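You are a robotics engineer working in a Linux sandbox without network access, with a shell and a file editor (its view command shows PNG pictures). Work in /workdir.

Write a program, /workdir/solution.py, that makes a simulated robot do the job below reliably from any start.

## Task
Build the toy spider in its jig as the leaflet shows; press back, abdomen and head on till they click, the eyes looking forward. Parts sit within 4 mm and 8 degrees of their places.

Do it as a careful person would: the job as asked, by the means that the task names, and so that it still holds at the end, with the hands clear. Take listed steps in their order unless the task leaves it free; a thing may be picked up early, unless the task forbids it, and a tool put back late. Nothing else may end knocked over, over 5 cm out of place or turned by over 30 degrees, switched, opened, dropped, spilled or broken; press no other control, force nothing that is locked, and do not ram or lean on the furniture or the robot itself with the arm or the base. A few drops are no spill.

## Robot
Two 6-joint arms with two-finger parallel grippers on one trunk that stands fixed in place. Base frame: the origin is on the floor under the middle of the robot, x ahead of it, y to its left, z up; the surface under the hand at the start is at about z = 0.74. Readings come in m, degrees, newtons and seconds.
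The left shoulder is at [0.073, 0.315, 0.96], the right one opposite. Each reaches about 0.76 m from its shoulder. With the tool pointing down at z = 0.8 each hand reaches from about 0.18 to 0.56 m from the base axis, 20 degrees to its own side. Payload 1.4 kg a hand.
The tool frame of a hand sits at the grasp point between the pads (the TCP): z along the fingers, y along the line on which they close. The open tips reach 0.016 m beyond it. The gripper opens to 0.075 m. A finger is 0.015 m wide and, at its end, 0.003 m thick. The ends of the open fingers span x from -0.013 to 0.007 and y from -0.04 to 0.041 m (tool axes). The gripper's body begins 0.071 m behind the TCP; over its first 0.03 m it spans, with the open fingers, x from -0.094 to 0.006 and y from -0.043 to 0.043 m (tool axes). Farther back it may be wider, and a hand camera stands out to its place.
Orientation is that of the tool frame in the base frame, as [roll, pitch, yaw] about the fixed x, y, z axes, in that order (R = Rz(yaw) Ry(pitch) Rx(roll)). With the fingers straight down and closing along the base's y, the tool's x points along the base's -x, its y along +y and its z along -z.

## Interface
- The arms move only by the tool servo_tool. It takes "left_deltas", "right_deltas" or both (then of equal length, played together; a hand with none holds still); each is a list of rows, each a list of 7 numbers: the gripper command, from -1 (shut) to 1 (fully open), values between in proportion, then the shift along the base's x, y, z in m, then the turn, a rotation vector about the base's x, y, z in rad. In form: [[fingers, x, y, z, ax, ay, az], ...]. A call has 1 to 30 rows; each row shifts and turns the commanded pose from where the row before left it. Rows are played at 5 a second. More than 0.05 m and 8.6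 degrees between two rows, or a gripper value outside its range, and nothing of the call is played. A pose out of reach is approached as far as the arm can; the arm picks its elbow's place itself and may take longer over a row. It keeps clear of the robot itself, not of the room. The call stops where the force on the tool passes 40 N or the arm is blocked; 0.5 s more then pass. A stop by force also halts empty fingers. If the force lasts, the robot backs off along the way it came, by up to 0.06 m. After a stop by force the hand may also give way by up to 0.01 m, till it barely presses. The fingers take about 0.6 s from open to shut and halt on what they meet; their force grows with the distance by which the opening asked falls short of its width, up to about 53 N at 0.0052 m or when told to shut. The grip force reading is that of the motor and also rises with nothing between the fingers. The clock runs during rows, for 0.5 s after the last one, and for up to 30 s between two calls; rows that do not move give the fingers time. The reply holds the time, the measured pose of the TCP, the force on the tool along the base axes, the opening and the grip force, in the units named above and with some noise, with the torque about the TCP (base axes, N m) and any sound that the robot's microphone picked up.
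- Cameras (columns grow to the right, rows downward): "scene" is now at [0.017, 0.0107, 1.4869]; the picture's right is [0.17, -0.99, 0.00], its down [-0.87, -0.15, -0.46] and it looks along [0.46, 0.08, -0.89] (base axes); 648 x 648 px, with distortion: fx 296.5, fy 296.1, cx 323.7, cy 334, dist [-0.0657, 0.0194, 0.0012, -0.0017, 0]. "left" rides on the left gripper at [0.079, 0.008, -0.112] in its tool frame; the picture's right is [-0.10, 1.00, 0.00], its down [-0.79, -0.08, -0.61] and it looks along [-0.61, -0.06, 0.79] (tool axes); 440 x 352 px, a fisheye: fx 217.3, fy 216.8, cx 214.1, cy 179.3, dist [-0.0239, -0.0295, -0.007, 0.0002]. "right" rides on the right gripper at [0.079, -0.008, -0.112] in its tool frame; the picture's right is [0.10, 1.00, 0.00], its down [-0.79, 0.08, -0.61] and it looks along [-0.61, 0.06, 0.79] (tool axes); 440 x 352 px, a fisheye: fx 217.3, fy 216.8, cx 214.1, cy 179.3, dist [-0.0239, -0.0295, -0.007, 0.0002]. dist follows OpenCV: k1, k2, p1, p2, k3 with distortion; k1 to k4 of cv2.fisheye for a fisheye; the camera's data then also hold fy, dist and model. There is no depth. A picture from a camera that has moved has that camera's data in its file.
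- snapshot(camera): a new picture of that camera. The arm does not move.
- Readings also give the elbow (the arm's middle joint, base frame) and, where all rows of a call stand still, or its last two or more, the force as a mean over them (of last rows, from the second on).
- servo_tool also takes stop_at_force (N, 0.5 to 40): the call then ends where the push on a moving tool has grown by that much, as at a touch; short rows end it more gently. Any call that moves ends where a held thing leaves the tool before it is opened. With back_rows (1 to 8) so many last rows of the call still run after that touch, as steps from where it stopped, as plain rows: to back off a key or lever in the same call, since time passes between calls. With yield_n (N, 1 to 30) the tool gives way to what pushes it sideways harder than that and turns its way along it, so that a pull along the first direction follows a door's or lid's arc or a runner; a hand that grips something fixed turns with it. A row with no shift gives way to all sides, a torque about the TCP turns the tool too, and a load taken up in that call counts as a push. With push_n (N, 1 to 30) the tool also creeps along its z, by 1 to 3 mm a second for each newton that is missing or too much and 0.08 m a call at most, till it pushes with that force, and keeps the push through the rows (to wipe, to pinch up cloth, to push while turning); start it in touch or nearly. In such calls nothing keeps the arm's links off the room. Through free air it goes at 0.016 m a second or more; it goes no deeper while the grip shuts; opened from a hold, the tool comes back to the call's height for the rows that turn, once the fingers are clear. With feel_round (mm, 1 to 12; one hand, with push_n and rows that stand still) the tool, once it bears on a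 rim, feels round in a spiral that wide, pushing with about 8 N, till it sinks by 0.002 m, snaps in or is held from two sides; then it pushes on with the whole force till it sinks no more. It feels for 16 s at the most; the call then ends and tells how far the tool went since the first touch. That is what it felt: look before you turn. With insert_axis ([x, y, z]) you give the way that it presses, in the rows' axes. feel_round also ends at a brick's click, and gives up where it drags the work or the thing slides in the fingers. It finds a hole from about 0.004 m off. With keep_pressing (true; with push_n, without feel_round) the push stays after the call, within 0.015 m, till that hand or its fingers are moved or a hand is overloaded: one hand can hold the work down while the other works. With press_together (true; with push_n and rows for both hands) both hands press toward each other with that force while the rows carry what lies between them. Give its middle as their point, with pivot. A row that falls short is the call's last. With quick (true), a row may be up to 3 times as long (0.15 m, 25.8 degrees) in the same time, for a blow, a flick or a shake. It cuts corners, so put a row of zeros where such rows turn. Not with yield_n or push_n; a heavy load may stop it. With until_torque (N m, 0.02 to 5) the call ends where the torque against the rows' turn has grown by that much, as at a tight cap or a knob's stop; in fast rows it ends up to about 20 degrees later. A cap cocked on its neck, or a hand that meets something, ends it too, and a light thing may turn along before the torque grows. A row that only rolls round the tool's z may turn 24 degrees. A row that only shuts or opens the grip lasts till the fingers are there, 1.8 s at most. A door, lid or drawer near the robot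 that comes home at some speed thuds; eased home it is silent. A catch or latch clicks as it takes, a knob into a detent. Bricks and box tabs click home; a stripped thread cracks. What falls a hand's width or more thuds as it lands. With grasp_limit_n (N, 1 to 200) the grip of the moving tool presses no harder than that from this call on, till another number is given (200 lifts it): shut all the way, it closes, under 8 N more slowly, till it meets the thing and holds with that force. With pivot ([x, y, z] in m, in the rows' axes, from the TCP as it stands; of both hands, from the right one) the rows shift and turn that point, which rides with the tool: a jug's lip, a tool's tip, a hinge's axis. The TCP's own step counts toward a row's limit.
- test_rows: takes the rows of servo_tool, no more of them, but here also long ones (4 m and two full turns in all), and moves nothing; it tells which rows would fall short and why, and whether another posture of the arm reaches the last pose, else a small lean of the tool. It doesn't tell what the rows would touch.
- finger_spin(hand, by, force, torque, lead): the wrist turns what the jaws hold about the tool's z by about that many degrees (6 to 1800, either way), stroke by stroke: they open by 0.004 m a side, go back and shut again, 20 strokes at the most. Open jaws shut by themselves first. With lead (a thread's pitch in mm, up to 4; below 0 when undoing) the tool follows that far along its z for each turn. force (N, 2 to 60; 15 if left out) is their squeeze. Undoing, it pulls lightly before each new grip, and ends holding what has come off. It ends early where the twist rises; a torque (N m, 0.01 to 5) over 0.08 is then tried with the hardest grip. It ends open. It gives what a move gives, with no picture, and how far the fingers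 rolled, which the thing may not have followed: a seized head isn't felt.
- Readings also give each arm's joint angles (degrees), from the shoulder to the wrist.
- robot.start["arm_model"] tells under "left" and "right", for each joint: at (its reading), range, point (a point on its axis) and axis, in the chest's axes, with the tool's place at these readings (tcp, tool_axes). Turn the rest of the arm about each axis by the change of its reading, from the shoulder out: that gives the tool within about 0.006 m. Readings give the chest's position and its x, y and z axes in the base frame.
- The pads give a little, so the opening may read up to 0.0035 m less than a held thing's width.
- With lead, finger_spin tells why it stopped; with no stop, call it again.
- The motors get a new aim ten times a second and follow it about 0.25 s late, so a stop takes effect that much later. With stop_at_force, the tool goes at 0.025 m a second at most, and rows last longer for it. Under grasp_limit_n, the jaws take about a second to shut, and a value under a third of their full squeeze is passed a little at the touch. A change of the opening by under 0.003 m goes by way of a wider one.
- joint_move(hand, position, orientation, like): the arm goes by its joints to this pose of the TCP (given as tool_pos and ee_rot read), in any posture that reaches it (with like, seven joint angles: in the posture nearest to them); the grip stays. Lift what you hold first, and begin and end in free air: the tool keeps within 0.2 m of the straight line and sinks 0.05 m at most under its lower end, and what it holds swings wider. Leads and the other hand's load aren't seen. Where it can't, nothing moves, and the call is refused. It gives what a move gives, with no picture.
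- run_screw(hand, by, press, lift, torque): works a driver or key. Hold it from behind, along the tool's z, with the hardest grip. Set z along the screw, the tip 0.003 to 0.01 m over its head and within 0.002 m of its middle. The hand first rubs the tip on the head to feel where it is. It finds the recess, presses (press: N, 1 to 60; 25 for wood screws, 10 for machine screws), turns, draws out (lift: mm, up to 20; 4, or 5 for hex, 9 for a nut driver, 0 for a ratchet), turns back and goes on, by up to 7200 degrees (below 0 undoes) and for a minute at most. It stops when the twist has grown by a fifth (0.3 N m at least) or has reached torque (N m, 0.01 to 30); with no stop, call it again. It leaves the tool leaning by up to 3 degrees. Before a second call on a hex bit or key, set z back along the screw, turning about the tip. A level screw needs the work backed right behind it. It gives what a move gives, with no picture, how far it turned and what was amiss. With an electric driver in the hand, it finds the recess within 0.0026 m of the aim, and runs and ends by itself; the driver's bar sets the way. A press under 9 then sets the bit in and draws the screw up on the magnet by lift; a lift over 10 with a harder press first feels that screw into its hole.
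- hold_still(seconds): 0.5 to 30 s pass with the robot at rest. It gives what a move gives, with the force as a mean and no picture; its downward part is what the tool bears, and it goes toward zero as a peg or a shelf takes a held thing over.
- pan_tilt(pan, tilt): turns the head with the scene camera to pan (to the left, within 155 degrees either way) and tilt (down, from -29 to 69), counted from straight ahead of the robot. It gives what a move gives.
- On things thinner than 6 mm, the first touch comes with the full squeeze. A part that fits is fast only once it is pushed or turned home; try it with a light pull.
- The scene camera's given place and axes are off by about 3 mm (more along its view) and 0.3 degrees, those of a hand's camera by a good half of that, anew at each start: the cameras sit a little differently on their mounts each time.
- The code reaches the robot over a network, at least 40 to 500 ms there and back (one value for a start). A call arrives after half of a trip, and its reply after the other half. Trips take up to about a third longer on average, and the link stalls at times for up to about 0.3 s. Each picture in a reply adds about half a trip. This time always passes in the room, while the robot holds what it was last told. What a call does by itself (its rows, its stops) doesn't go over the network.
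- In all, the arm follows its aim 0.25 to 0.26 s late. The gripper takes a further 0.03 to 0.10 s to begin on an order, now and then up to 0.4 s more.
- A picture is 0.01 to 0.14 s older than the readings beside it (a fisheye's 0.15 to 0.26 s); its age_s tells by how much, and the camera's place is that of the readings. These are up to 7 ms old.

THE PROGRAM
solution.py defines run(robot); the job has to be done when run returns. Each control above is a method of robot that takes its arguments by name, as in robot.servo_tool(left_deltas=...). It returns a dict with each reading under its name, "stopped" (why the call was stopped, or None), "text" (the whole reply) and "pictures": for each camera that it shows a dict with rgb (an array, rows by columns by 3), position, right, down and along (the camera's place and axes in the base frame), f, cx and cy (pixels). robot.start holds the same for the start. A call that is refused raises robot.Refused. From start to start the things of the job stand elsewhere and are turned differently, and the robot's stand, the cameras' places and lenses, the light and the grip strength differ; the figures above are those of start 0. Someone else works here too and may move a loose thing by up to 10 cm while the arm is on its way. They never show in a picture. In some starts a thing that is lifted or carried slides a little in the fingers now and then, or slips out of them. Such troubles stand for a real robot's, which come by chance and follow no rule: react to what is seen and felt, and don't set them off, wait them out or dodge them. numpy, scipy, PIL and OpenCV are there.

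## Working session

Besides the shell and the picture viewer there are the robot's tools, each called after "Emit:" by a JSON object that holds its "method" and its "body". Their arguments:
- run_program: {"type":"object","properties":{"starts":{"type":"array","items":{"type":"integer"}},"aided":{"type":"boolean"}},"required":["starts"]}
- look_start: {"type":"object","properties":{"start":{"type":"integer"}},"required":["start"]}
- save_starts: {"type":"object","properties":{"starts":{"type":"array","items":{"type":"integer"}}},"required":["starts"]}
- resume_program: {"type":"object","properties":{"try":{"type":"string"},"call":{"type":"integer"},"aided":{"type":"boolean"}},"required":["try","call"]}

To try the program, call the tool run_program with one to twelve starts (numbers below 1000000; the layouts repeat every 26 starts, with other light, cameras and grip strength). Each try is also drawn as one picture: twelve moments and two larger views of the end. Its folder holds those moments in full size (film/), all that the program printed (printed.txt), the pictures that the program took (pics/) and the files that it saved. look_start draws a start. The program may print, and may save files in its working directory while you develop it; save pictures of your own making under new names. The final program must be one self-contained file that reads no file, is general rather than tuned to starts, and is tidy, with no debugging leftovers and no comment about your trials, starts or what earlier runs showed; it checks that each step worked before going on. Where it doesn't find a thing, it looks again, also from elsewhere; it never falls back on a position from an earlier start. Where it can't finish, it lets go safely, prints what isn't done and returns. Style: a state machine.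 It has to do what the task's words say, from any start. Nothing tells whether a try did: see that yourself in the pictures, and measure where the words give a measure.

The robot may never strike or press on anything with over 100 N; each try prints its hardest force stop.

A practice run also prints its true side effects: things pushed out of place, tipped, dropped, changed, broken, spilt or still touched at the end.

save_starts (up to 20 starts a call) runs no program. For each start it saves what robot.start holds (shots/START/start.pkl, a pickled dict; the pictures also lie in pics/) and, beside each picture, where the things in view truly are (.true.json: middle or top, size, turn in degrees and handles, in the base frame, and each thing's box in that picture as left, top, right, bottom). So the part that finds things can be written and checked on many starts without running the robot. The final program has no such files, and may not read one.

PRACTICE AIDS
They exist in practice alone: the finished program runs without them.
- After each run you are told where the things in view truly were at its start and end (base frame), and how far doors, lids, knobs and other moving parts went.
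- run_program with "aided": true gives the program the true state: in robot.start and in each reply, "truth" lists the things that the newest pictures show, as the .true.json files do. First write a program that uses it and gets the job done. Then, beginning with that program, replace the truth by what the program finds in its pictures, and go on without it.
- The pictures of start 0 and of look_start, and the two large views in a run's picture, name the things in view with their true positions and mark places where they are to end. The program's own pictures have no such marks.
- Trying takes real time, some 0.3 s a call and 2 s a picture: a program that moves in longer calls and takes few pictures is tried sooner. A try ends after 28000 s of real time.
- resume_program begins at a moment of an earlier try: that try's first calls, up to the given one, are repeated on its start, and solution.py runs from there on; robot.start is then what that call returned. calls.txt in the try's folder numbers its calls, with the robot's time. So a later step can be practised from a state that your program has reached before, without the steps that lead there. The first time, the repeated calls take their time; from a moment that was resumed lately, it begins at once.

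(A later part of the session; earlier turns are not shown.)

View /workdir/v/a.png

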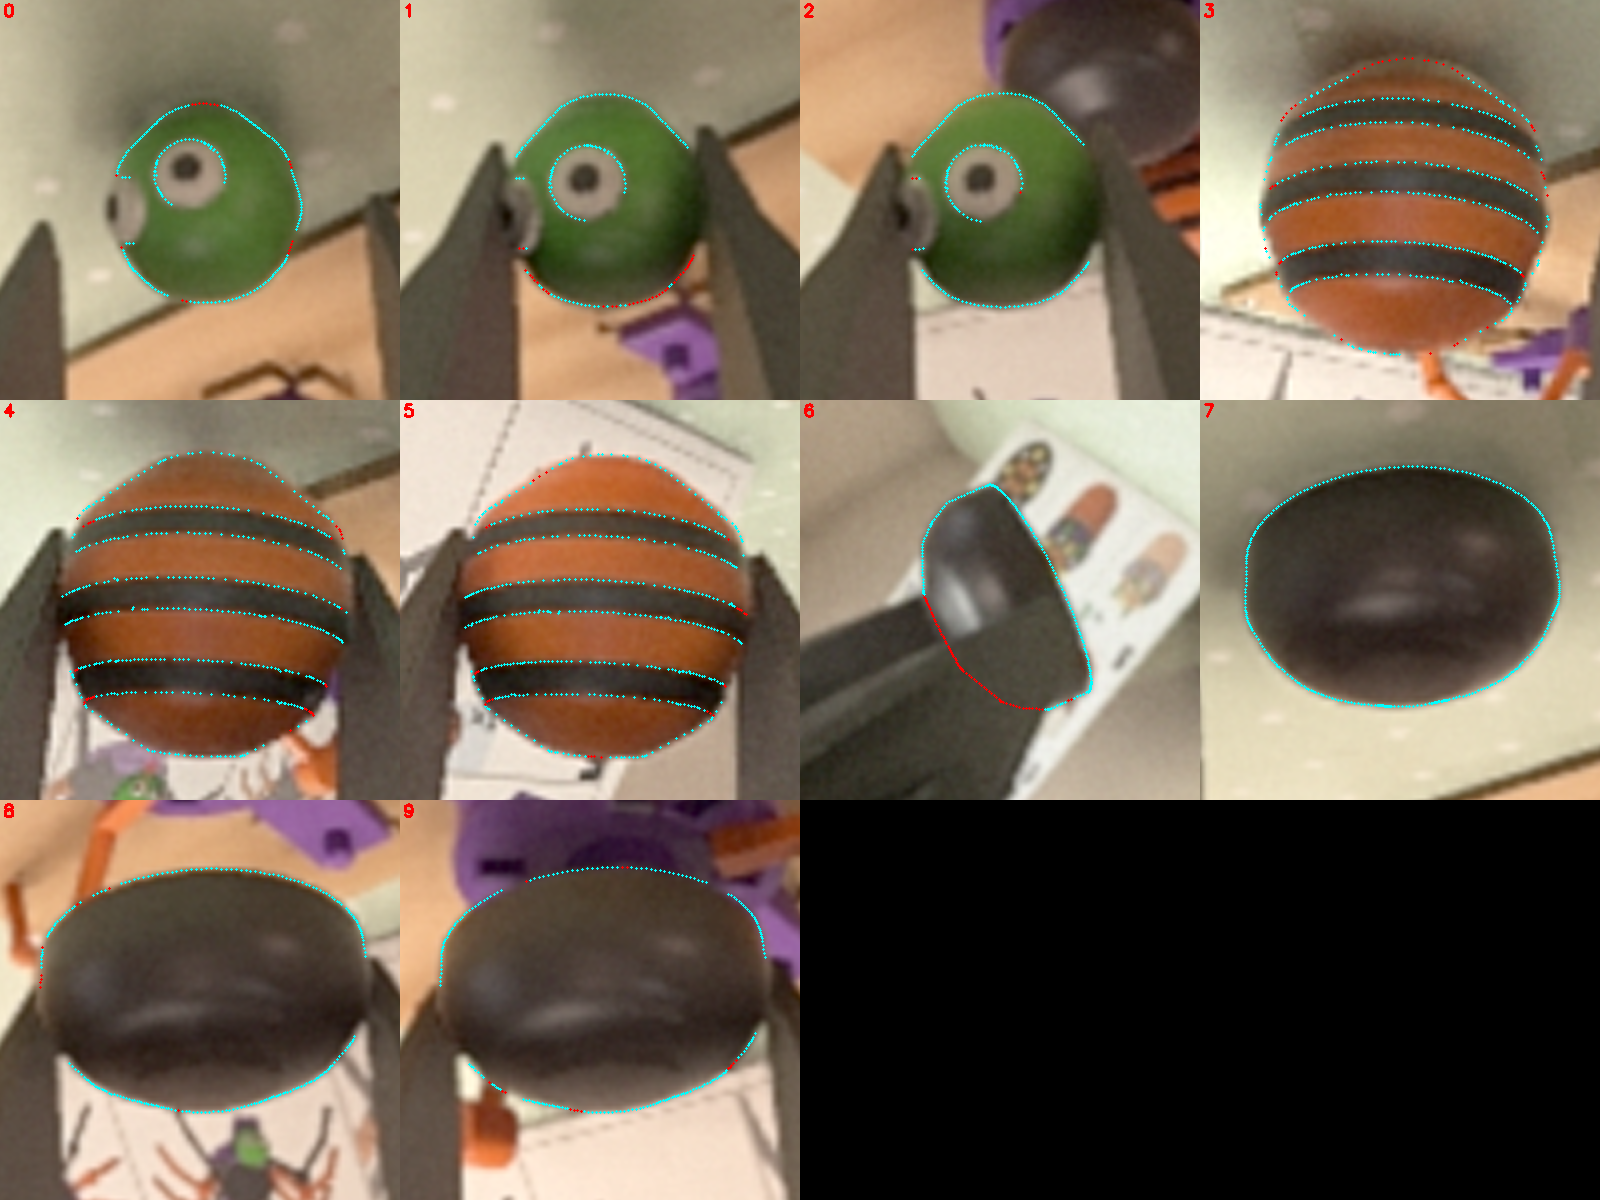

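```bash
cd /workdir && wc -l src/*.py && cat src/a_geo.py src/b_cam.py src/c_solid.py
```

```text
   82 src/a_geo.py
   64 src/b_cam.py
  197 src/c_solid.py
   62 src/d_kin.py
   34 src/e1.py
   36 src/e2.py
   69 src/e3.py
   39 src/e4.py
   98 src/e_shapes.py
  131 src/f_fit.py
  142 src/g_arm.py
   83 src/h_plan.py
  103 src/i_bench.py
   68 src/k0.py
   60 src/x0.py
   89 src/x1.py
   62 src/x2.py
   63 src/z_log.py
 1482 total
import itertools

import cv2
import numpy as np
from scipy.spatial import ConvexHull
from scipy.spatial.transform import Rotation

MM = 0.001
DEG = np.pi / 180
EX, EY, UP = np.eye(3)
HANDS = ("left", "right")


# ---------------------------------------------------------------- rigid motions

def unit(v):
    v = np.asarray(v, float)
    return v / np.maximum(np.linalg.norm(v, axis=-1, keepdims=True), 1e-12)


def rot(vector):
    return cv2.Rodrigues(np.asarray(vector, float))[0]


def rotvec(R):
    return Rotation.from_matrix(R).as_rotvec()


def pose(R=None, p=(0, 0, 0)):
    T = np.eye(4)
    if R is not None:
        T[:3, :3] = R
    T[:3, 3] = p
    return T


def upright(p, yaw=0.0):
    return pose(rot(UP * yaw), p)


def inv(T):
    return pose(T[:3, :3].T, -T[:3, :3].T @ T[:3, 3])


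def apply(T, points):
    return np.asarray(points) @ T[:3, :3].T + T[:3, 3]


def shifted(T, d):
    return pose(T[:3, :3], T[:3, 3] + d)


def nudge(d):
    """The motion with shift d[:3] and rotation vector d[3:]."""
    return pose(rot(d[3:]), d[:3])


def twist(T):
    """The inverse of nudge."""
    return np.r_[T[:3, 3], rotvec(T[:3, :3])]


def heading(v):
    return np.arctan2(v[1], v[0])


def level(angle):
    return np.array([np.cos(angle), np.sin(angle), 0.0])


def wrap(angle):
    return (angle + np.pi) % (2 * np.pi) - np.pi


def tilt(T):
    return np.arccos(np.clip(T[2, 2], -1, 1))


def norm(v):
    return np.linalg.norm(v, axis=-1)


# ---------------------------------------------------------------- pictures

class Picture:
    """A picture with its lens and the camera's pose.

    `pivot` is the frame about which that pose errs, and `hidden_by` lists the robot's own solids
    in the way; both are given in the camera's frame.
    """

    def __init__(self, data):
        self.rgb = np.asarray(data["rgb"], np.float32)
        self.focal = np.array([data["f"], data.get("fy", data["f"])])
        self.middle = np.array([data["cx"], data["cy"]])
        self.dist = np.asarray(data.get("dist", np.zeros(5)), float)
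        self.fisheye = data.get("model") == "fisheye"
        axes = np.c_[data["right"], data["down"], data["along"]]
        self.pose = pose(Rotation.from_matrix(axes).as_matrix(), data["position"])
        self.pivot, self.hidden_by, self.maps = np.eye(4), [], {}

    def project(self, points):
        """Pixels of points that are given in the camera's frame."""
        x, y, z = np.moveaxis(np.asarray(points), -1, 0)
        if self.fisheye:
            r = np.maximum(np.hypot(x, y), 1e-9)
            t = np.minimum(np.arctan2(r, z), 1.35)
            s = t * np.polyval(np.r_[self.dist[::-1], 1], t * t) / r
            u, v = x * s, y * s
        else:
            k1, k2, p1, p2, k3 = self.dist
            x, y = x / np.maximum(z, 1e-3), y / np.maximum(z, 1e-3)
            r2 = x * x + y * y
            s = 1 + r2 * (k1 + r2 * (k2 + r2 * k3))
            u = x * s + 2 * p1 * x * y + p2 * (r2 + 2 * x * x)
            v = y * s + p1 * (r2 + 2 * y * y) + 2 * p2 * x * y
        return np.stack([u, v], -1) * self.focal + self.middle

    def rays(self, pixels):
        """Unit directions, in the camera's frame, of some pixels."""
        flat = ((np.asarray(pixels, float) - self.middle) / self.focal).reshape(-1, 1, 2)
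        undistort = cv2.fisheye.undistortPoints if self.fisheye else cv2.undistortPoints
        xy = undistort(flat, np.eye(3), self.dist)[:, 0]
        return unit(np.c_[xy, np.ones(len(xy))])

    def covers(self, pixels, margin=4):
        rows, cols = self.rgb.shape[:2]
        inside = ((pixels > margin) & (pixels < np.array([cols, rows]) - 1 - margin)).all(-1)
        if self.fisheye:
            inside &= norm((pixels - self.middle) / self.focal) < 1.0 - margin / self.focal[0]
        return inside

    def tints(self, blur):
        if blur not in self.maps:
            self.maps[blur] = tint(cv2.GaussianBlur(self.rgb, (0, 0), blur))
        return self.maps[blur]

    @staticmethod
    def sample(image, pixels):
        count = pixels.size // 2
        grid = np.zeros((count // 1024 + 1, 1024, 2), np.float32)
        grid.reshape(-1, 2)[:count] = pixels.reshape(-1, 2)
        values = cv2.remap(image, grid, None, cv2.INTER_LINEAR, borderMode=cv2.BORDER_REPLICATE)
        return values.reshape((-1,) + image.shape[2:])[:count].reshape(pixels.shape[:-1] + image.shape[2:])


# ---------------------------------------------------------------- solids and their outlines

TABLE, WOOD, PURPLE, HOLE, ORANGE, BLACK, GREEN, WHITE, ROBOT = range(9)
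PALETTE = np.array([(172, 180, 148), (170, 128, 86), (85, 52, 112), (32, 18, 42), (200, 85, 32),
                    (48, 41, 37), (68, 122, 38), (195, 180, 160), (48, 45, 38)], np.float32)


def tint(rgb):
    """Brightness and two hues on a log scale, where light and colour cast only add constants."""
    r, g, b = np.moveaxis(np.log(rgb + 18.0), -1, 0)
    return np.stack([0.2 * (r + g + b), 1.3 * (r - g), 0.8 * (b - g)], -1)


TINTS = tint(PALETTE)


def ring(radius, z=0.0, n=48):
    a = (np.arange(n) + 0.5) * 2 * np.pi / n
    return np.c_[radius * np.cos(a), radius * np.sin(a), np.full(n, z)]


def box(xs, ys, zs):
    return np.array(list(itertools.product(xs, ys, zs)), float)


def drum(radius, z0, z1, n=48):
    return np.vstack([ring(radius, z0, n), ring(radius, z1, n)])


def ball(radius, z0=None, z1=None, n=16):
    """A ball about the origin, or its slice between two heights."""
    low = np.arcsin(max(-0.995, -1 if z0 is None else z0 / radius))
    high = np.arcsin(min(0.995, 1 if z1 is None else z1 / radius))
    angles = np.linspace(low, high, 2 + int((high - low) * n / (2 * np.pi)))
    return np.vstack([ring(radius * np.cos(a), radius * np.sin(a), n) for a in angles])


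def facing(direction):
    """A rotation that takes z into the given direction."""
    axis = np.cross(UP, direction)
    return rot(unit(axis) * np.arctan2(norm(axis), direction[2]))


def rod(a, b, radius):
    a, b = np.asarray(a, float), np.asarray(b, float)
    ends = np.vstack([ball(radius, z1=0), ball(radius, z0=0) + UP * norm(b - a)])
    return ends @ facing(b - a).T + a


class Solid:
    """A union of convex pieces, each (corners in mm, colour), sampled along all their edges."""

    def __init__(self, pieces, step=1.2):
        self.corners = np.vstack([corners for corners, _ in pieces]) * MM
        self.pieces, rows, first = [], [], 0
        for corners, colour in pieces:
            hull = ConvexHull(corners * MM)
            middle = (hull.min_bound + hull.max_bound) / 2
            planes = hull.equations[np.unique(hull.equations.round(6), axis=0, return_index=True)[1]]
            self.pieces.append((planes, colour, middle, norm(hull.points - middle).max()))
            for face, k in itertools.product(range(len(hull.simplices)), range(3)):
                other = hull.neighbors[face, k]
                n1, n2 = hull.equations[face, :3], hull.equations[other, :3]
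                if other > face and n1 @ n2 < 1 - 1e-7:
                    i, j = hull.simplices[face, k - 1], hull.simplices[face, k - 2]
                    length = norm(corners[i] - corners[j])
                    count = int(length / step + 0.75)
                    rows += [(first + i, first + j, (m + 0.5) / count, colour, *n1, *n2) for m in range(count)]
            first += len(corners)
        rows = np.array(rows)
        self.ends, self.share = rows[:, :2].astype(int), rows[:, 2:3]
        a, b = self.corners[self.ends[:, 0]], self.corners[self.ends[:, 1]]
        self.points, self.tangents = a + self.share * (b - a), unit(b - a)
        self.colours, self.n1, self.n2 = rows[:, 3].astype(int), rows[:, 4:7], rows[:, 7:]
        self.sharp = (self.n1 * self.n2).sum(1) < 0.85

    def edges(self, eye):
        """The samples that may lie on an outline seen from `eye`, and their outward directions."""
        sight = eye - self.points
        front1, front2 = (sight * self.n1).sum(1) > 0, (sight * self.n2).sum(1) > 0
        index = np.flatnonzero((front1 != front2) | (self.sharp & front1))
        sight, mean = unit(sight[index]), self.n1[index] + self.n2[index]
        across = unit(np.cross(self.tangents[index], sight))
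        across *= np.sign((across * mean).sum(1, keepdims=True))
        smooth = unit(mean - sight * (mean * sight).sum(1, keepdims=True))
        return index, np.where(self.sharp[index, None], across, smooth)

    def cast(self, eye, rays):
        """Distance and colour of the first piece that each ray meets."""
        depth, colours = np.full(len(rays), np.inf), np.full(len(rays), TABLE)
        for planes, colour, middle, radius in self.pieces:
            offset = middle - eye
            near = np.flatnonzero(offset @ offset - np.maximum(rays @ offset, 0) ** 2 < radius ** 2)
            if len(near):
                slope = rays[near] @ planes[:, :3].T + 1e-12
                t = -(planes[:, :3] @ eye + planes[:, 3]) / slope
                enter, leave = np.where(slope < 0, t, 0).max(1), np.where(slope > 0, t, np.inf).min(1)
                hit = (enter < leave) & (enter < depth[near])
                depth[near[hit]], colours[near[hit]] = enter[hit], colour
        return depth, colours

    def distance(self, points):
        """A lower bound of each point's distance from the solid, below zero inside it."""
        return np.min([(points @ p[:, :3].T + p[:, 3]).max(1) for p, _, _, _ in self.pieces], axis=0)


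def cast(scene, rays):
    """Depth, colour and owner along rays; `scene` lists (solid, pose in the camera's frame)."""
    depth, colour, owner = np.full(len(rays), np.inf), np.full(len(rays), TABLE), np.full(len(rays), -1)
    for number, (solid, T) in enumerate(scene):
        distance, met = solid.cast(inv(T)[:3, 3], rays @ T[:3, :3])
        nearer = distance < depth
        depth[nearer], colour[nearer], owner[nearer] = distance[nearer], met[nearer], number
    return depth, colour, owner


class Outline:
    """The colour edges that a solid at pose T (camera frame) should show among other solids."""

    def __init__(self, picture, solid, T, others=(), most=500):
        self.picture = picture
        eye = inv(T)[:3, 3]
        index, outward = solid.edges(eye)
        seen = np.flatnonzero(picture.covers(picture.project(apply(T, solid.points[index]))))
        seen = seen[np.linspace(0, len(seen) - 1, min(len(seen), 2 * most)).astype(int)]
        index, outward = index[seen], outward[seen]
        points = solid.points[index]
        outward = outward * (norm(points - eye) / picture.focal[0])[:, None]
        probes = np.vstack([points + k * outward for k in (-2.0, -0.5, 0.5, 3.0)])
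        _, colour, owner = cast([(solid, T), *others], unit(apply(T, probes)))
        colour, owner = colour.reshape(4, -1), owner.reshape(4, -1)
        good = (colour[0] == colour[1]) & (colour[2] == colour[3]) & (colour[1] != colour[2])
        good &= (owner[1] == 0) & (colour[2] != ROBOT)
        good &= (colour[1] == solid.colours[index]) | ((owner[2] == 0) & (colour[2] == solid.colours[index]))
        step = TINTS[colour[1]] - TINTS[colour[2]]
        good &= norm(step) > 0.2
        self.index, self.points, self.outward, self.step = index[good], points[good], outward[good], step[good]

    def __len__(self):
        return len(self.points)

    def normals(self, T):
        points = apply(T, self.points)
        along = np.cross(unit(points), self.outward @ T[:3, :3].T)
        tangent = unit(self.picture.project(points + along) - self.picture.project(points))
        return np.c_[tangent[:, 1], -tangent[:, 0]]

    def likeness(self, change):
        """How well changes of tint across the edges (samples x places x 3) suit the expected ones."""
        size = norm(self.step)[:, None]
        along = np.maximum((change * self.step[:, None]).sum(-1) / size, 0)
        return np.minimum(along / (0.7 * size), 1) * (along / (norm(change) + 1e-6)) ** 2

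    def scores(self, poses, blur=1.5):
        """Mean likeness of the outline at each of many poses near its own."""
        if len(self) == 0:
            return np.zeros(len(poses))
        image, results = self.picture.tints(blur), []
        for chunk in np.array_split(np.asarray(poses), 1 + len(poses) * len(self) // 200000):
            spots = []
            for side in (-1, 1):
                points = self.points + side * (1 + 0.8 * blur) * self.outward
                points = (chunk[:, :3, :3] @ points.T).transpose(2, 0, 1) + chunk[:, :3, 3]
                spots.append(self.picture.sample(image, self.picture.project(points)))
            results.append(self.likeness(spots[0] - spots[1]).sum(0) / (len(self) + 3))
        return np.concatenate(results)

    def match(self, T, reach):
        """Seek each edge within `reach` pixels of where pose T puts it."""
        uv, self.normal = self.picture.project(apply(T, self.points)), self.normals(T)
        if len(self) == 0:
            self.found, self.weight = uv, np.zeros(0)
            return
        offsets = np.arange(-int(2 * reach) - 6, int(2 * reach) + 7) * 0.5
        line = uv[:, None] + offsets[:, None] * self.normal[:, None]
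        side = 0.6 * self.normal[:, None, ::-1] * (1, -1)
        profile = sum(self.picture.sample(self.picture.rgb, line + k * side) for k in (-1, 0, 1)) / 3
        tints, offsets = tint(profile), offsets[3:-3]
        like = self.likeness(tints[:, :-6] - tints[:, 6:])
        slope = norm(profile[:, 1:-5] - profile[:, 5:-1])
        before, here, after = slope[:, :-2], slope[:, 1:-1], slope[:, 2:]
        like, offsets = like[:, 1:-1] * ((here >= before) & (here > after)), offsets[1:-1]
        best = (like * np.sqrt(here) * np.exp(-0.5 * (offsets / (reach + 0.5)) ** 2)).argmax(1)
        pick = np.arange(len(best)), best
        bend = np.maximum(2 * here[pick] - before[pick] - after[pick], 1e-6)
        offset = offsets[best] + np.clip(0.25 * (after[pick] - before[pick]) / bend, -0.5, 0.5)
        self.found = uv + offset[:, None] * self.normal
        self.weight = np.clip((like[pick] - 0.12) / 0.3, 0, 1)

    def misses(self, T):
        return ((self.picture.project(apply(T, self.points)) - self.found) * self.normal).sum(1)

    def hits(self, T):
        """How many samples were found where pose T puts them."""
        return np.count_nonzero((np.abs(self.misses(T)) < 1.0) & (self.weight > 0.2))
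```

```bash
cd /workdir && cat src/d_kin.py src/e_shapes.py
```

```text
# ---------------------------------------------------------------- the arm's geometry

class Kinematics:
    """One arm: a turning base, three parallel joints, then two wrist joints whose axes meet."""

    def __init__(self, start, hand):
        model = start["arm_model"][hand]
        chest = pose(np.array(start["chest axes"]).T, start["chest position"])
        self.used = [i for i, (low, high) in enumerate(model["range"]) if high > low]
        self.rest = np.array(model["at"])[self.used] * DEG
        self.limits = np.array(model["range"])[self.used] * DEG
        self.points = apply(chest, np.array(model["point"])[self.used])
        self.axes = unit(np.array(model["axis"])[self.used] @ chest[:3, :3].T)
        self.tool = chest @ pose(np.array(model["tool_axes"]).T, model["tcp"])
        self.tool[:3, :3] = rot(rotvec(self.tool[:3, :3]))
        p = self.points
        wrist = p[5] + self.axes[5] * ((p[4] - p[5]) @ self.axes[5])
        self.base, self.wrist = p[0], apply(inv(self.tool), wrist)
        self.shoulder = complex(norm((p[1] - p[0])[:2]), p[1, 2] - p[0, 2])
        self.links = norm(p[2] - p[1]), norm(p[3] - p[2]), norm(wrist - p[3])
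        self.zero = self.angles(self.tool[None])[0][0]
        self.signs = np.sign(wrap(self.angles(self.forward(self.rest + 0.01)[0][None])[0][0] - self.zero))

    def forward(self, q):
        """The tool's pose, its Jacobian and the places of the joints."""
        T, axes, points = np.eye(4), [], []
        for axis, point, turn in zip(self.axes, self.points, q - self.rest):
            axes.append(T[:3, :3] @ axis)
            points.append(apply(T, point))
            R = rot(axis * turn)
            T = T @ pose(R, point - R @ point)
        T = T @ self.tool
        return T, np.c_[np.cross(axes, T[:3, 3] - points), axes].T, np.array(points)

    def angles(self, poses):
        wrist = poses[:, :3, :3] @ self.wrist + poses[:, :3, 3] - self.base
        out = unit(wrist * (1, 1, 0))
        side = np.cross(UP, out)
        x, y, z = np.moveaxis(poses[:, :3, :3], -1, 0)
        pitch = np.arctan2(z[:, 2], (z * out).sum(1))
        a, b, c = self.links
        span = (wrist * out).sum(1) + 1j * wrist[:, 2] - c * np.exp(1j * pitch) - self.shoulder
        elbow = np.arccos(np.clip((np.abs(span) ** 2 - a * a - b * b) / (2 * a * b), -1, 1))
        upper = np.angle(span) + np.arctan2(b * np.sin(elbow), a + b * np.cos(elbow))
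        return np.c_[heading(out.T), upper, elbow, pitch - upper + elbow, np.arcsin((z * side).sum(1).clip(-1, 1)),
                     np.arctan2((x * side).sum(1), (y * side).sum(1))], a + b - np.abs(span)

    def inverse(self, poses):
        """Joint angles for one pose or many."""
        poses = np.asarray(poses)
        q = self.rest + self.signs * (self.angles(poses.reshape(-1, 4, 4))[0] - self.zero)
        middle = self.limits.mean(1)
        return (middle + wrap(q - middle)).reshape(poses.shape[:-2] + (6,))

    def margin(self, poses, offsets=0.0):
        """How far inside its reach each pose lies: degrees to a joint's end, or half the mm to full stretch."""
        poses = np.asarray(poses).reshape(-1, 4, 4)
        q = self.inverse(poses) - offsets
        ends = np.minimum(q - self.limits[:, 0], self.limits[:, 1] - q).min(1) / DEG
        return np.minimum(ends, self.angles(poses)[1] / (2 * MM))


# ---------------------------------------------------------------- the shapes of the kit and the hand (mm)

TABLE_Z = 0.74
TAB = np.array([4.0, 3.0, 12.0]) * MM           # a leg's tab: half its length, half its width, its depth


def lathe(profile, n=48):
    return np.vstack([ring(radius, z, n) for radius, z in profile])


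class Shape:
    """A kind of thing. `heart` is the point by which it is sought, `radius` its reach round that point."""

    def __init__(self, name, pieces, colour=ROBOT, heart=(0, 0, 0), radius=0, step=1.2, round_=False, ankle=None):
        self.name, self.solid, self.colour, self.round = name, Solid(pieces, step), colour, round_
        self.heart, self.radius, self.is_leg = np.array(heart) * MM, radius * MM, ankle is not None
        self.ankle = ankle * MM if self.is_leg else None
        cells = np.unique((self.solid.points / (3 * MM)).round(), axis=0, return_index=True)[1]
        self.cloud = self.solid.points[cells]


def leg_shape(name, colour, knee, ankle, foot):
    """A leg in the x-z plane; the origin is where its tab meets the hip plate."""
    knee, ankle, foot = (np.array([x, 0, z]) for x, z in (knee, ankle, foot))
    pieces = [box((-4, 14), (-3.05, 3.05), (0, 5)), box((-4, 4), (-3, 3), (-12, 1)),
              rod((13.2, 0, 1.8), knee, 2.9), drum(6.95, -5.9, 5.9, 24)[:, (0, 2, 1)] + knee,
              rod(knee, ankle, 2.9), ball(3.85) + ankle, rod(ankle, foot, 2.6)]
    return Shape(name, [(piece, colour) for piece in pieces], colour, knee, 7, 1.0, ankle=ankle)


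def head_shape():
    """The eyes look along x."""
    pieces = [(ball(17, z0=-16, n=48), GREEN)]
    for side in (-1, 1):
        R = rot(UP * side * 24.4 * DEG) @ rot(EY * 65.5 * DEG)
        pieces += [(lathe([(5.4, 16.1), (5.3, 17.2), (4.0, 18.4)], 24) @ R.T, WHITE),
                   (lathe([(2.3, 18.4), (2.0, 19.2)], 16) @ R.T, BLACK)]
    return Shape("head", [(piece + (0, 0, 16), colour) for piece, colour in pieces], GREEN, (0, 0, 16), 17, 0.8)


def abdomen_shape():
    bands = (-23, -8.8, -4.8, 2.2, 6.3, 13.2, 16.9, 25)
    pieces = [(ball(25, low, high, 48) + (0, 0, 23), (ORANGE, BLACK)[i % 2])
              for i, (low, high) in enumerate(zip(bands, bands[1:]))]
    return Shape("abdomen", pieces, ORANGE, (0, 0, 23), 25, round_=True)


def finger_shape(side):
    """The gripping face lies at y = 0."""
    levels = [box((back, front), (side * 0.7, side * thick), (z,)) for z, back, front, thick in (
        (16, -5.9, 2.9, 2), (13, -10.4, 5.6, 2.6), (-5, -24.4, 4.7, 6.2), (-22, -37, 4.7, 11.7),
        (-42, -60, 4.7, 20.3), (-62, -60, 4.7, 28))]
    return Shape("finger", [(np.vstack(part), ROBOT) for part in (levels[:3], levels[2:4], levels[3:])], step=1.5)


SOCKETS = {angle: upright(level(angle * DEG) * 23 * MM + UP * 21.8 * MM, angle * DEG)
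           for angle in (75, 105, -75, -105, 45, 135, -45, -135)}
PEGS = {"back": upright((0, 0, 28 * MM)), "abdomen": upright((60 * MM, 0, 18 * MM)),
        "head": upright((-53 * MM, 0, 18 * MM), np.pi)}
PEG_HEIGHTS = {"back": 10 * MM, "abdomen": 8 * MM, "head": 8 * MM}
SLOTS = [upright(np.array([-40.3, y, 22]) * MM) for y in (69, 23, -23, -69)]

SHORT_LEG = leg_shape("short leg", ORANGE, (32.8, 35.8), (60.0, 15.7), (72.1, -13.4))
LONG_LEG = leg_shape("long leg", BLACK, (40.0, 39.7), (73.2, 15.7), (87.9, -13.2))
BACK = Shape("back", [(lathe([(28, 0), (28, 8.8), (25.4, 14), (18.9, 20), (9.2, 24)], 64), BLACK)],
             BLACK, (0, 0, 8.5), 28, round_=True)
ABDOMEN, HEAD = abdomen_shape(), head_shape()
BELLY = Shape("belly", [(piece, PURPLE) for piece in (
    drum(32, 6, 21.8, 96), box((-64.7, 71.1), (-11.6, 11.6), (6, 17.3)), drum(12, 20, 28), drum(3.9, 20, 38, 16),
    drum(3.9, 10, 26, 16) + (-53, 0, 0), drum(3.9, 10, 26, 16) + (60, 0, 0))]
    + [(apply(T, box((-4.43, 4.43), (-3.42, 3.42), (-0.02, 0.02)) * MM) / MM, HOLE) for T in SOCKETS.values()],
    PURPLE, (0, 0, 22), 32)
JIG = Shape("jig", [(piece, WOOD) for piece in (
    box((-104.3, 104.3), (-111.3, 111.3), (0, 6)), box((-71, -64.5), (-11, 11), (6, 12)),
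    *(box(xs, (side * 11.5, side * 17.5), (6, 12)) for xs in ((-62, -44), (46, 66)) for side in (-1, 1)))],
    WOOD, step=4)
RACK = Shape("rack", [(box((-60, 60), (-92, 92), (0, 5.1)), WOOD), (np.vstack(
    [drum(4, 0, 22, 16) + (x, y, 0) for x in (-53, -27.4) for y in (-85.8, 85.8)]), WOOD)], WOOD, (0, 0, 5), 75, 3)
FINGERS = {side: finger_shape(side) for side in (-1, 1)}
PALM = Shape("palm", [(piece, ROBOT) for piece in (
    box((-62, 7), (-40, 40), (-56, -72)), box((-94, 7), (-48, 48), (-68, -104)),
    drum(34, -205, -100, 12) + (-44.5, 0, 0))], step=8)
CAMERA = Shape("camera", [(box((-14, 14), (-22, 22), (-28, -3)) @ rot(-37.6 * DEG * EY).T + (79, 0, -112.6), ROBOT),
                          (rod((-15, 0, -135), (85, 0, -130), 9), ROBOT)], step=8)


class Thing:
    """A shape at a pose in the room."""

    def __init__(self, shape, T):
        self.shape, self.pose = shape, T
        self.rack, self.slot = None, None       # where it stands, if it is a leg in a rack

    @property
    def heart(self):
        return apply(self.pose, self.shape.heart)
```

```bash
cd /workdir && cat src/f_fit.py src/g_arm.py
```

```text
# ---------------------------------------------------------------- finding things in pictures

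def spread(shift, turn):
    """Standard deviations of a pose, from mm and degrees (one number or one for each axis)."""
    return np.maximum(np.r_[np.broadcast_to(shift, 3) * MM, np.broadcast_to(turn, 3) * DEG], 1e-7)


FIXED = spread(0, 0)
EDGE_NOISE = 0.8    # pixels; generous, since neighbouring samples err alike


def outline_of(picture, thing, scene, most=500):
    to_camera = inv(picture.pose)
    others = [(t.shape.solid, to_camera @ t.pose) for t in scene if t is not thing] + picture.hidden_by
    return Outline(picture, thing.shape.solid, to_camera @ thing.pose, others, most)


def adjust(views, things, scene, reaches=(3, 1.5, 1.5)):
    """Move cameras and things till the things' outlines lie on the edges in the pictures.

    `views` and `things` map each picture and thing to the spread of its present pose; the rest of
    `scene` only hides them. Returns, for each thing, the share of its outline that was found.
    """
    movers = {**views, **things}
    first = {m: m.pose for m in movers}
    pivots = {m: m.pivot if m in views else pose(p=m.shape.heart) for m in movers}
    columns = {m: np.arange(6) + 6 * i for i, m in enumerate(movers)}
    prior = np.concatenate(list(movers.values())) ** -2
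    scene = list(things) + [t for t in scene if t not in things]
    for reach in reaches:
        outlines = {(v, t): outline_of(v, t, scene) for v in views for t in things}
        for (view, thing), outline in outlines.items():
            outline.match(inv(view.pose) @ thing.pose, reach)
        for _ in range(4):
            gone = np.concatenate([twist(inv(first[m] @ pivots[m]) @ m.pose @ pivots[m]) for m in movers])
            H, g = np.diag(prior), prior * gone
            for (view, thing), outline in outlines.items():
                T = inv(view.pose) @ thing.pose
                misses, points = outline.misses(T), apply(T, outline.points)
                slope = np.stack([outline.misses(shifted(T, 1e-5 * e)) - misses for e in np.eye(3)], 1) / 1e-5
                J = np.hstack([sign * np.c_[slope @ F[:3, :3], np.cross(points - F[:3, 3], slope) @ F[:3, :3]]
                               for sign, F in ((-1, pivots[view]), (1, T @ pivots[thing]))])
                weight = outline.weight / (1 + (3 * misses / reach) ** 2) / EDGE_NOISE ** 2
                both = np.r_[columns[view], columns[thing]]
                H[np.ix_(both, both)] += J.T @ (J * weight[:, None])
                g[both] += J.T @ (weight * misses)
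            step = -np.linalg.solve(H, g)
            for m in movers:
                m.pose = m.pose @ pivots[m] @ nudge(step[columns[m]]) @ inv(pivots[m])
    trace(outlines)  # dbg
    return {t: sum(outlines[v, t].hits(inv(v.pose) @ t.pose) for v in views)
            / (5 + sum(len(outlines[v, t]) for v in views)) for t in things}


def rate(picture, things, scene, motions, blur=1.5, most=60):
    """How well the things would suit the picture after each of many small motions in the room."""
    to_camera = inv(picture.pose)
    scene = list(things) + [t for t in scene if t not in things]
    return np.mean([outline_of(picture, t, scene, most).scores(to_camera @ motions @ t.pose, blur) for t in things], 0)


def steps(span, step):
    return np.arange(-int(span / step), int(span / step) + 1) * step


def motions_about(point, turns, shifts):
    """Every combination of a turn (rotation vectors) about a point and a shift."""
    R = Rotation.from_rotvec(np.reshape(turns, (-1, 3))).as_matrix()
    shifts = np.reshape(shifts, (-1, 3))
    motions = np.tile(np.eye(4), (len(R), len(shifts), 1, 1))
    motions[..., :3, :3] = R[:, None]
    motions[..., :3, 3] = (point - R @ point)[:, None] + shifts
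    return motions.reshape(-1, 4, 4)


def slides(point, span, step, turn=0.0, turn_step=1.0):
    """Motions on the table: shifts in mm, and turns in degrees about a point."""
    along = steps(span, step) * MM
    return motions_about(point, np.outer(steps(turn, turn_step) * DEG, UP), box(along, along, (0,)))


def snap_to(picture, things, scene, motions, blur=1.5):
    """Give the things whichever of the motions suits the picture best."""
    scores = rate(picture, things, scene, motions, blur)
    for thing in things:
        thing.pose = motions[scores.argmax()] @ thing.pose
    return scores.max()


def table_tint(picture):
    """The tint of the table cloth, which covers most of the ground before the robot."""
    spots = picture.project(apply(inv(picture.pose), box(steps(0.2, 0.02) + 0.45, steps(0.4, 0.02), (TABLE_Z,))))
    return np.median(picture.sample(picture.tints(1.0), spots[picture.covers(spots)]), axis=0)


def looks(picture, colour):
    """A generous mask of the pixels that may have this colour."""
    light, red, blue = np.moveaxis(picture.tints(1.0) - table_tint(picture), -1, 0)
    return {WOOD: (red > 0.13) & (blue < 0.05), PURPLE: (red > 0.15) & (blue > 0.25), BLACK: light < -0.25,
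            ORANGE: (red > 0.4) & (blue < 0.05), GREEN: (red < -0.15) & (blue < -0.12)}[colour]


def sweep(picture, shape, scene, step, turn_step, keep=4):
    """Seek an upright thing anywhere on the table, in steps of mm and degrees; returns the best few."""
    to_camera = inv(picture.pose)
    mask = looks(picture, shape.colour).astype(np.float32)
    places = box(steps(0.34, step * MM) + 0.5, steps(0.66, step * MM), (TABLE_Z + shape.heart[2],))
    for radius, count, least, most in ((0.2, 3, 0.3, 1), (0.55, 8, 0.5, 1), (1.7, 12, 0, 0.5)):
        spots = picture.project(apply(to_camera, places[:, None] + ring(radius * shape.radius, n=count)))
        share = (picture.sample(mask, spots) * picture.covers(spots)).mean(1)
        places = places[(share >= least) & (share <= most)]
    known = [(t.shape.solid, to_camera @ t.pose) for t in scene] + picture.hidden_by
    depth, colour, _ = cast(known, unit(apply(to_camera, places)))
    places = places[(depth > norm(apply(to_camera, places))) & (colour != shape.colour)]
    tiles, found = np.floor(places[:, :2] / 0.15) @ (1, 100), []
    for tile in np.unique(tiles):
        here = places[tiles == tile]
        middle = here.mean(0)
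        motions = motions_about(middle, np.outer(steps(0 if shape.round else 2, 1) * turn_step * DEG, UP), here - middle)
        for yaw in np.arange(0, 1 if shape.round else 360, 5 * turn_step) * DEG:
            T = upright(middle, yaw) @ pose(p=-shape.heart)
            scores = rate(picture, [Thing(shape, T)], scene, motions, most=40)
            found += [(scores[i], Thing(shape, motions[i] @ T)) for i in np.argsort(-scores)[:40]]
    best = []
    for _, thing in sorted(found, key=lambda item: -item[0]):
        if len(best) < keep and all(norm(thing.heart - b.heart) > 0.025 or thing.pose[:3, 0] @ b.pose[:3, 0] < 0.5
                                    for b in best):
            best.append(thing)
    return best


# ---------------------------------------------------------------- one arm

WIDE = 0.075                        # the jaws' full opening
SAFE_Z = TABLE_Z + 0.082            # whatever stays above this height passes over the kit
SLACK = np.array([1.0, 0, 0, 0, 1.2, 1.2]) * DEG    # takes up the play of the joints that a descent doesn't turn


class Trouble(Exception):
    """A step did not work."""


def hand_parts(opening):
    """The shapes of the hand with their poses in the tool's frame."""
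    fingers = [(shape, pose(p=EY * side * opening / 2)) for side, shape in FINGERS.items()]
    return fingers + [(PALM, np.eye(4)), (CAMERA, np.eye(4))]


def difference(A, B):
    """The shift and the turn, along the room's axes, that lead from pose B to pose A."""
    return np.r_[A[:3, 3] - B[:3, 3], rotvec(A[:3, :3] @ B[:3, :3].T)]


def lifted(T, load=np.zeros((1, 3))):
    """A tool pose raised till the hand and its load (points in the tool's frame) pass over the kit."""
    points = np.vstack([apply(P, shape.solid.corners) for shape, P in hand_parts(WIDE)] + [load])
    return shifted(T, UP * max(0.0, SAFE_Z - apply(T, points)[:, 2].min()))


class Arm:
    """Moves by true poses. It learns from sightings how its readings err, and from them how it trails."""

    def __init__(self, robot, name):
        self.robot, self.name, self.kin = robot, name, Kinematics(robot.start, name)
        self.side = np.sign(self.kin.base[1])
        self.error = np.zeros(9)                # of the joint readings, then of the base's place
        self.doubt = np.diag(np.r_[np.full(6, 2.5 * DEG), np.full(3, 6 * MM)] ** 2)
        self.trim, self.settlings, self.sighted_at = np.zeros(6), 0, None
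        self.held, self.in_hand, self.opening = None, np.eye(4), WIDE
        self.take(robot.start)
        self.command = self.read
        self.mount = inv(self.read) @ Picture(robot.start["pictures"][name]).pose

    def take(self, reply):
        self.reply = reply
        turn = Rotation.from_euler("xyz", reply[self.name + "_ee_rot"], degrees=True)
        self.read = pose(turn.as_matrix(), reply[self.name + "_tool_pos"])
        self.joints, self.width = self.kin.inverse(self.read), reply[self.name + "_width"]
        self.force = np.array(reply.get(self.name + "_mean force", reply[self.name + "_force"]))
        self.update()

    def update(self):
        self.pose = shifted(self.kin.forward(self.joints + self.error[:6])[0], self.error[6:])
        if self.held:
            self.held.pose = self.pose @ self.in_hand

    def correct(self, T):
        """Learn that the tool truly stands at T."""
        travel = 0.0 if self.sighted_at is None else norm(self.joints - self.sighted_at)
        self.doubt[:6, :6] += np.eye(6) * (0.15 * DEG + 0.008 * travel) ** 2
        J = np.c_[self.kin.forward(self.joints + self.error[:6])[1], np.eye(6)[:, :3]]
        gain = self.doubt @ J.T @ np.linalg.inv(J @ self.doubt @ J.T + np.diag(spread(0.1, 0.05) ** 2))
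        for _ in range(4):
            self.error += gain @ difference(T, self.pose)
            self.update()
        self.doubt -= gain @ J @ self.doubt
        self.sighted_at = self.joints

    def joints_for(self, poses):
        return self.kin.inverse(pose(p=-self.error[6:]) @ poses) - self.error[:6]

    def play(self, rows, **options):
        """Play rows of shift and turn, and tell whether they all went through."""
        for first in range(0, len(rows), 30):
            grip = np.clip(2 * self.opening / WIDE - 1, -1, 1)
            deltas = [[float(v) for v in (grip, *row)] for row in rows[first:first + 30]]
            self.take(self.robot.servo_tool(**{self.name + "_deltas": deltas}, **options))
            if self.reply["stopped"] or "out of reach" in self.reply["text"]:
                self.command = self.read
                return False
        return True

    def through(self, path, step=0.03, rest=0, **options):
        """Command a path of joint readings, in straight rows of at most `step`, then rest for some rows."""
        rows = []
        for q in path:
            goal = self.kin.forward(q + self.trim)[0]
            change = difference(goal, self.command)
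            count = int(max(norm(change[:3]) / step, norm(change[3:]) / (7 * DEG))) + 1
            rows += [change / count] * count
            self.command = goal
        return self.play(rows + [np.zeros(6)] * rest, **options)

    def move(self, *poses, **options):
        return self.through(self.joints_for(np.array(poses)), **options)

    def grip(self, opening):
        self.opening = opening
        self.play([np.zeros(6)] * 2)

    def above(self, T):
        return lifted(T, apply(self.in_hand, self.held.shape.cloud)) if self.held else lifted(T)

    def travel(self, T):
        """Rise, then swing over the kit till the tool stands above T."""
        self.settlings = 0
        ends = self.kin.inverse([self.above(self.pose), self.above(T)])
        count = int(np.abs(ends[1] - ends[0]).max() / (5 * DEG)) + 2
        path = [self.above(self.kin.forward(q)[0]) for q in np.linspace(*ends, count)]
        if not self.move(*path, rest=1) and not self.move(path[-1], rest=1):
            if norm(self.pose[:3, 3] - path[-1][:3, 3]) > 0.03:
                raise Trouble(f"the {self.name} arm was held up on its way")

    def settle(self, T, back):
        """Come to rest at T, always from the same side, so that friction and play repeat."""
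        start, goal = self.joints_for(np.array([shifted(T, back), T]))
        if not self.through([start, start + SLACK, start + SLACK, start, goal], step=4 * MM, rest=1):
            raise Trouble(f"the {self.name} arm did not get where it should")
        self.settlings += 1
        self.trim += (goal - self.joints) / min(self.settlings, 3)
        note("settle", difference(T, self.pose) / spread(1, 1))  # dbg

    def park(self):
        self.travel(pose(np.diag([-1.0, 1, -1]), self.kin.base + (0.2, self.side * 0.16, 0.04)))

    def look(self):
        picture = Picture(self.robot.snapshot(camera=self.name)["pictures"][self.name])
        picture.pose, picture.pivot = self.pose @ self.mount, inv(self.mount)
        picture.hidden_by = [(shape.solid, picture.pivot @ T) for shape, T in hand_parts(self.width)[:3]]
        return picture

    def find_mount(self):
        """Learn where the camera sits on the hand from the outline of the fingers."""
        for opening, doubt in ((WIDE, 2.0), (0.02, 0.5)):
            self.grip(opening)
            picture = self.look()
            picture.pose, picture.pivot, picture.hidden_by = self.mount, np.eye(4), []
            parts = [Thing(*part) for part in hand_parts(self.width)[:3]]
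            adjust({picture: spread(doubt, doubt / 10)}, {part: FIXED for part in parts[:2]}, parts, (5, 3, 1.5))
            note("mount", twist(inv(self.mount) @ picture.pose) / spread(1, 1))  # dbg
            self.mount = picture.pose
```

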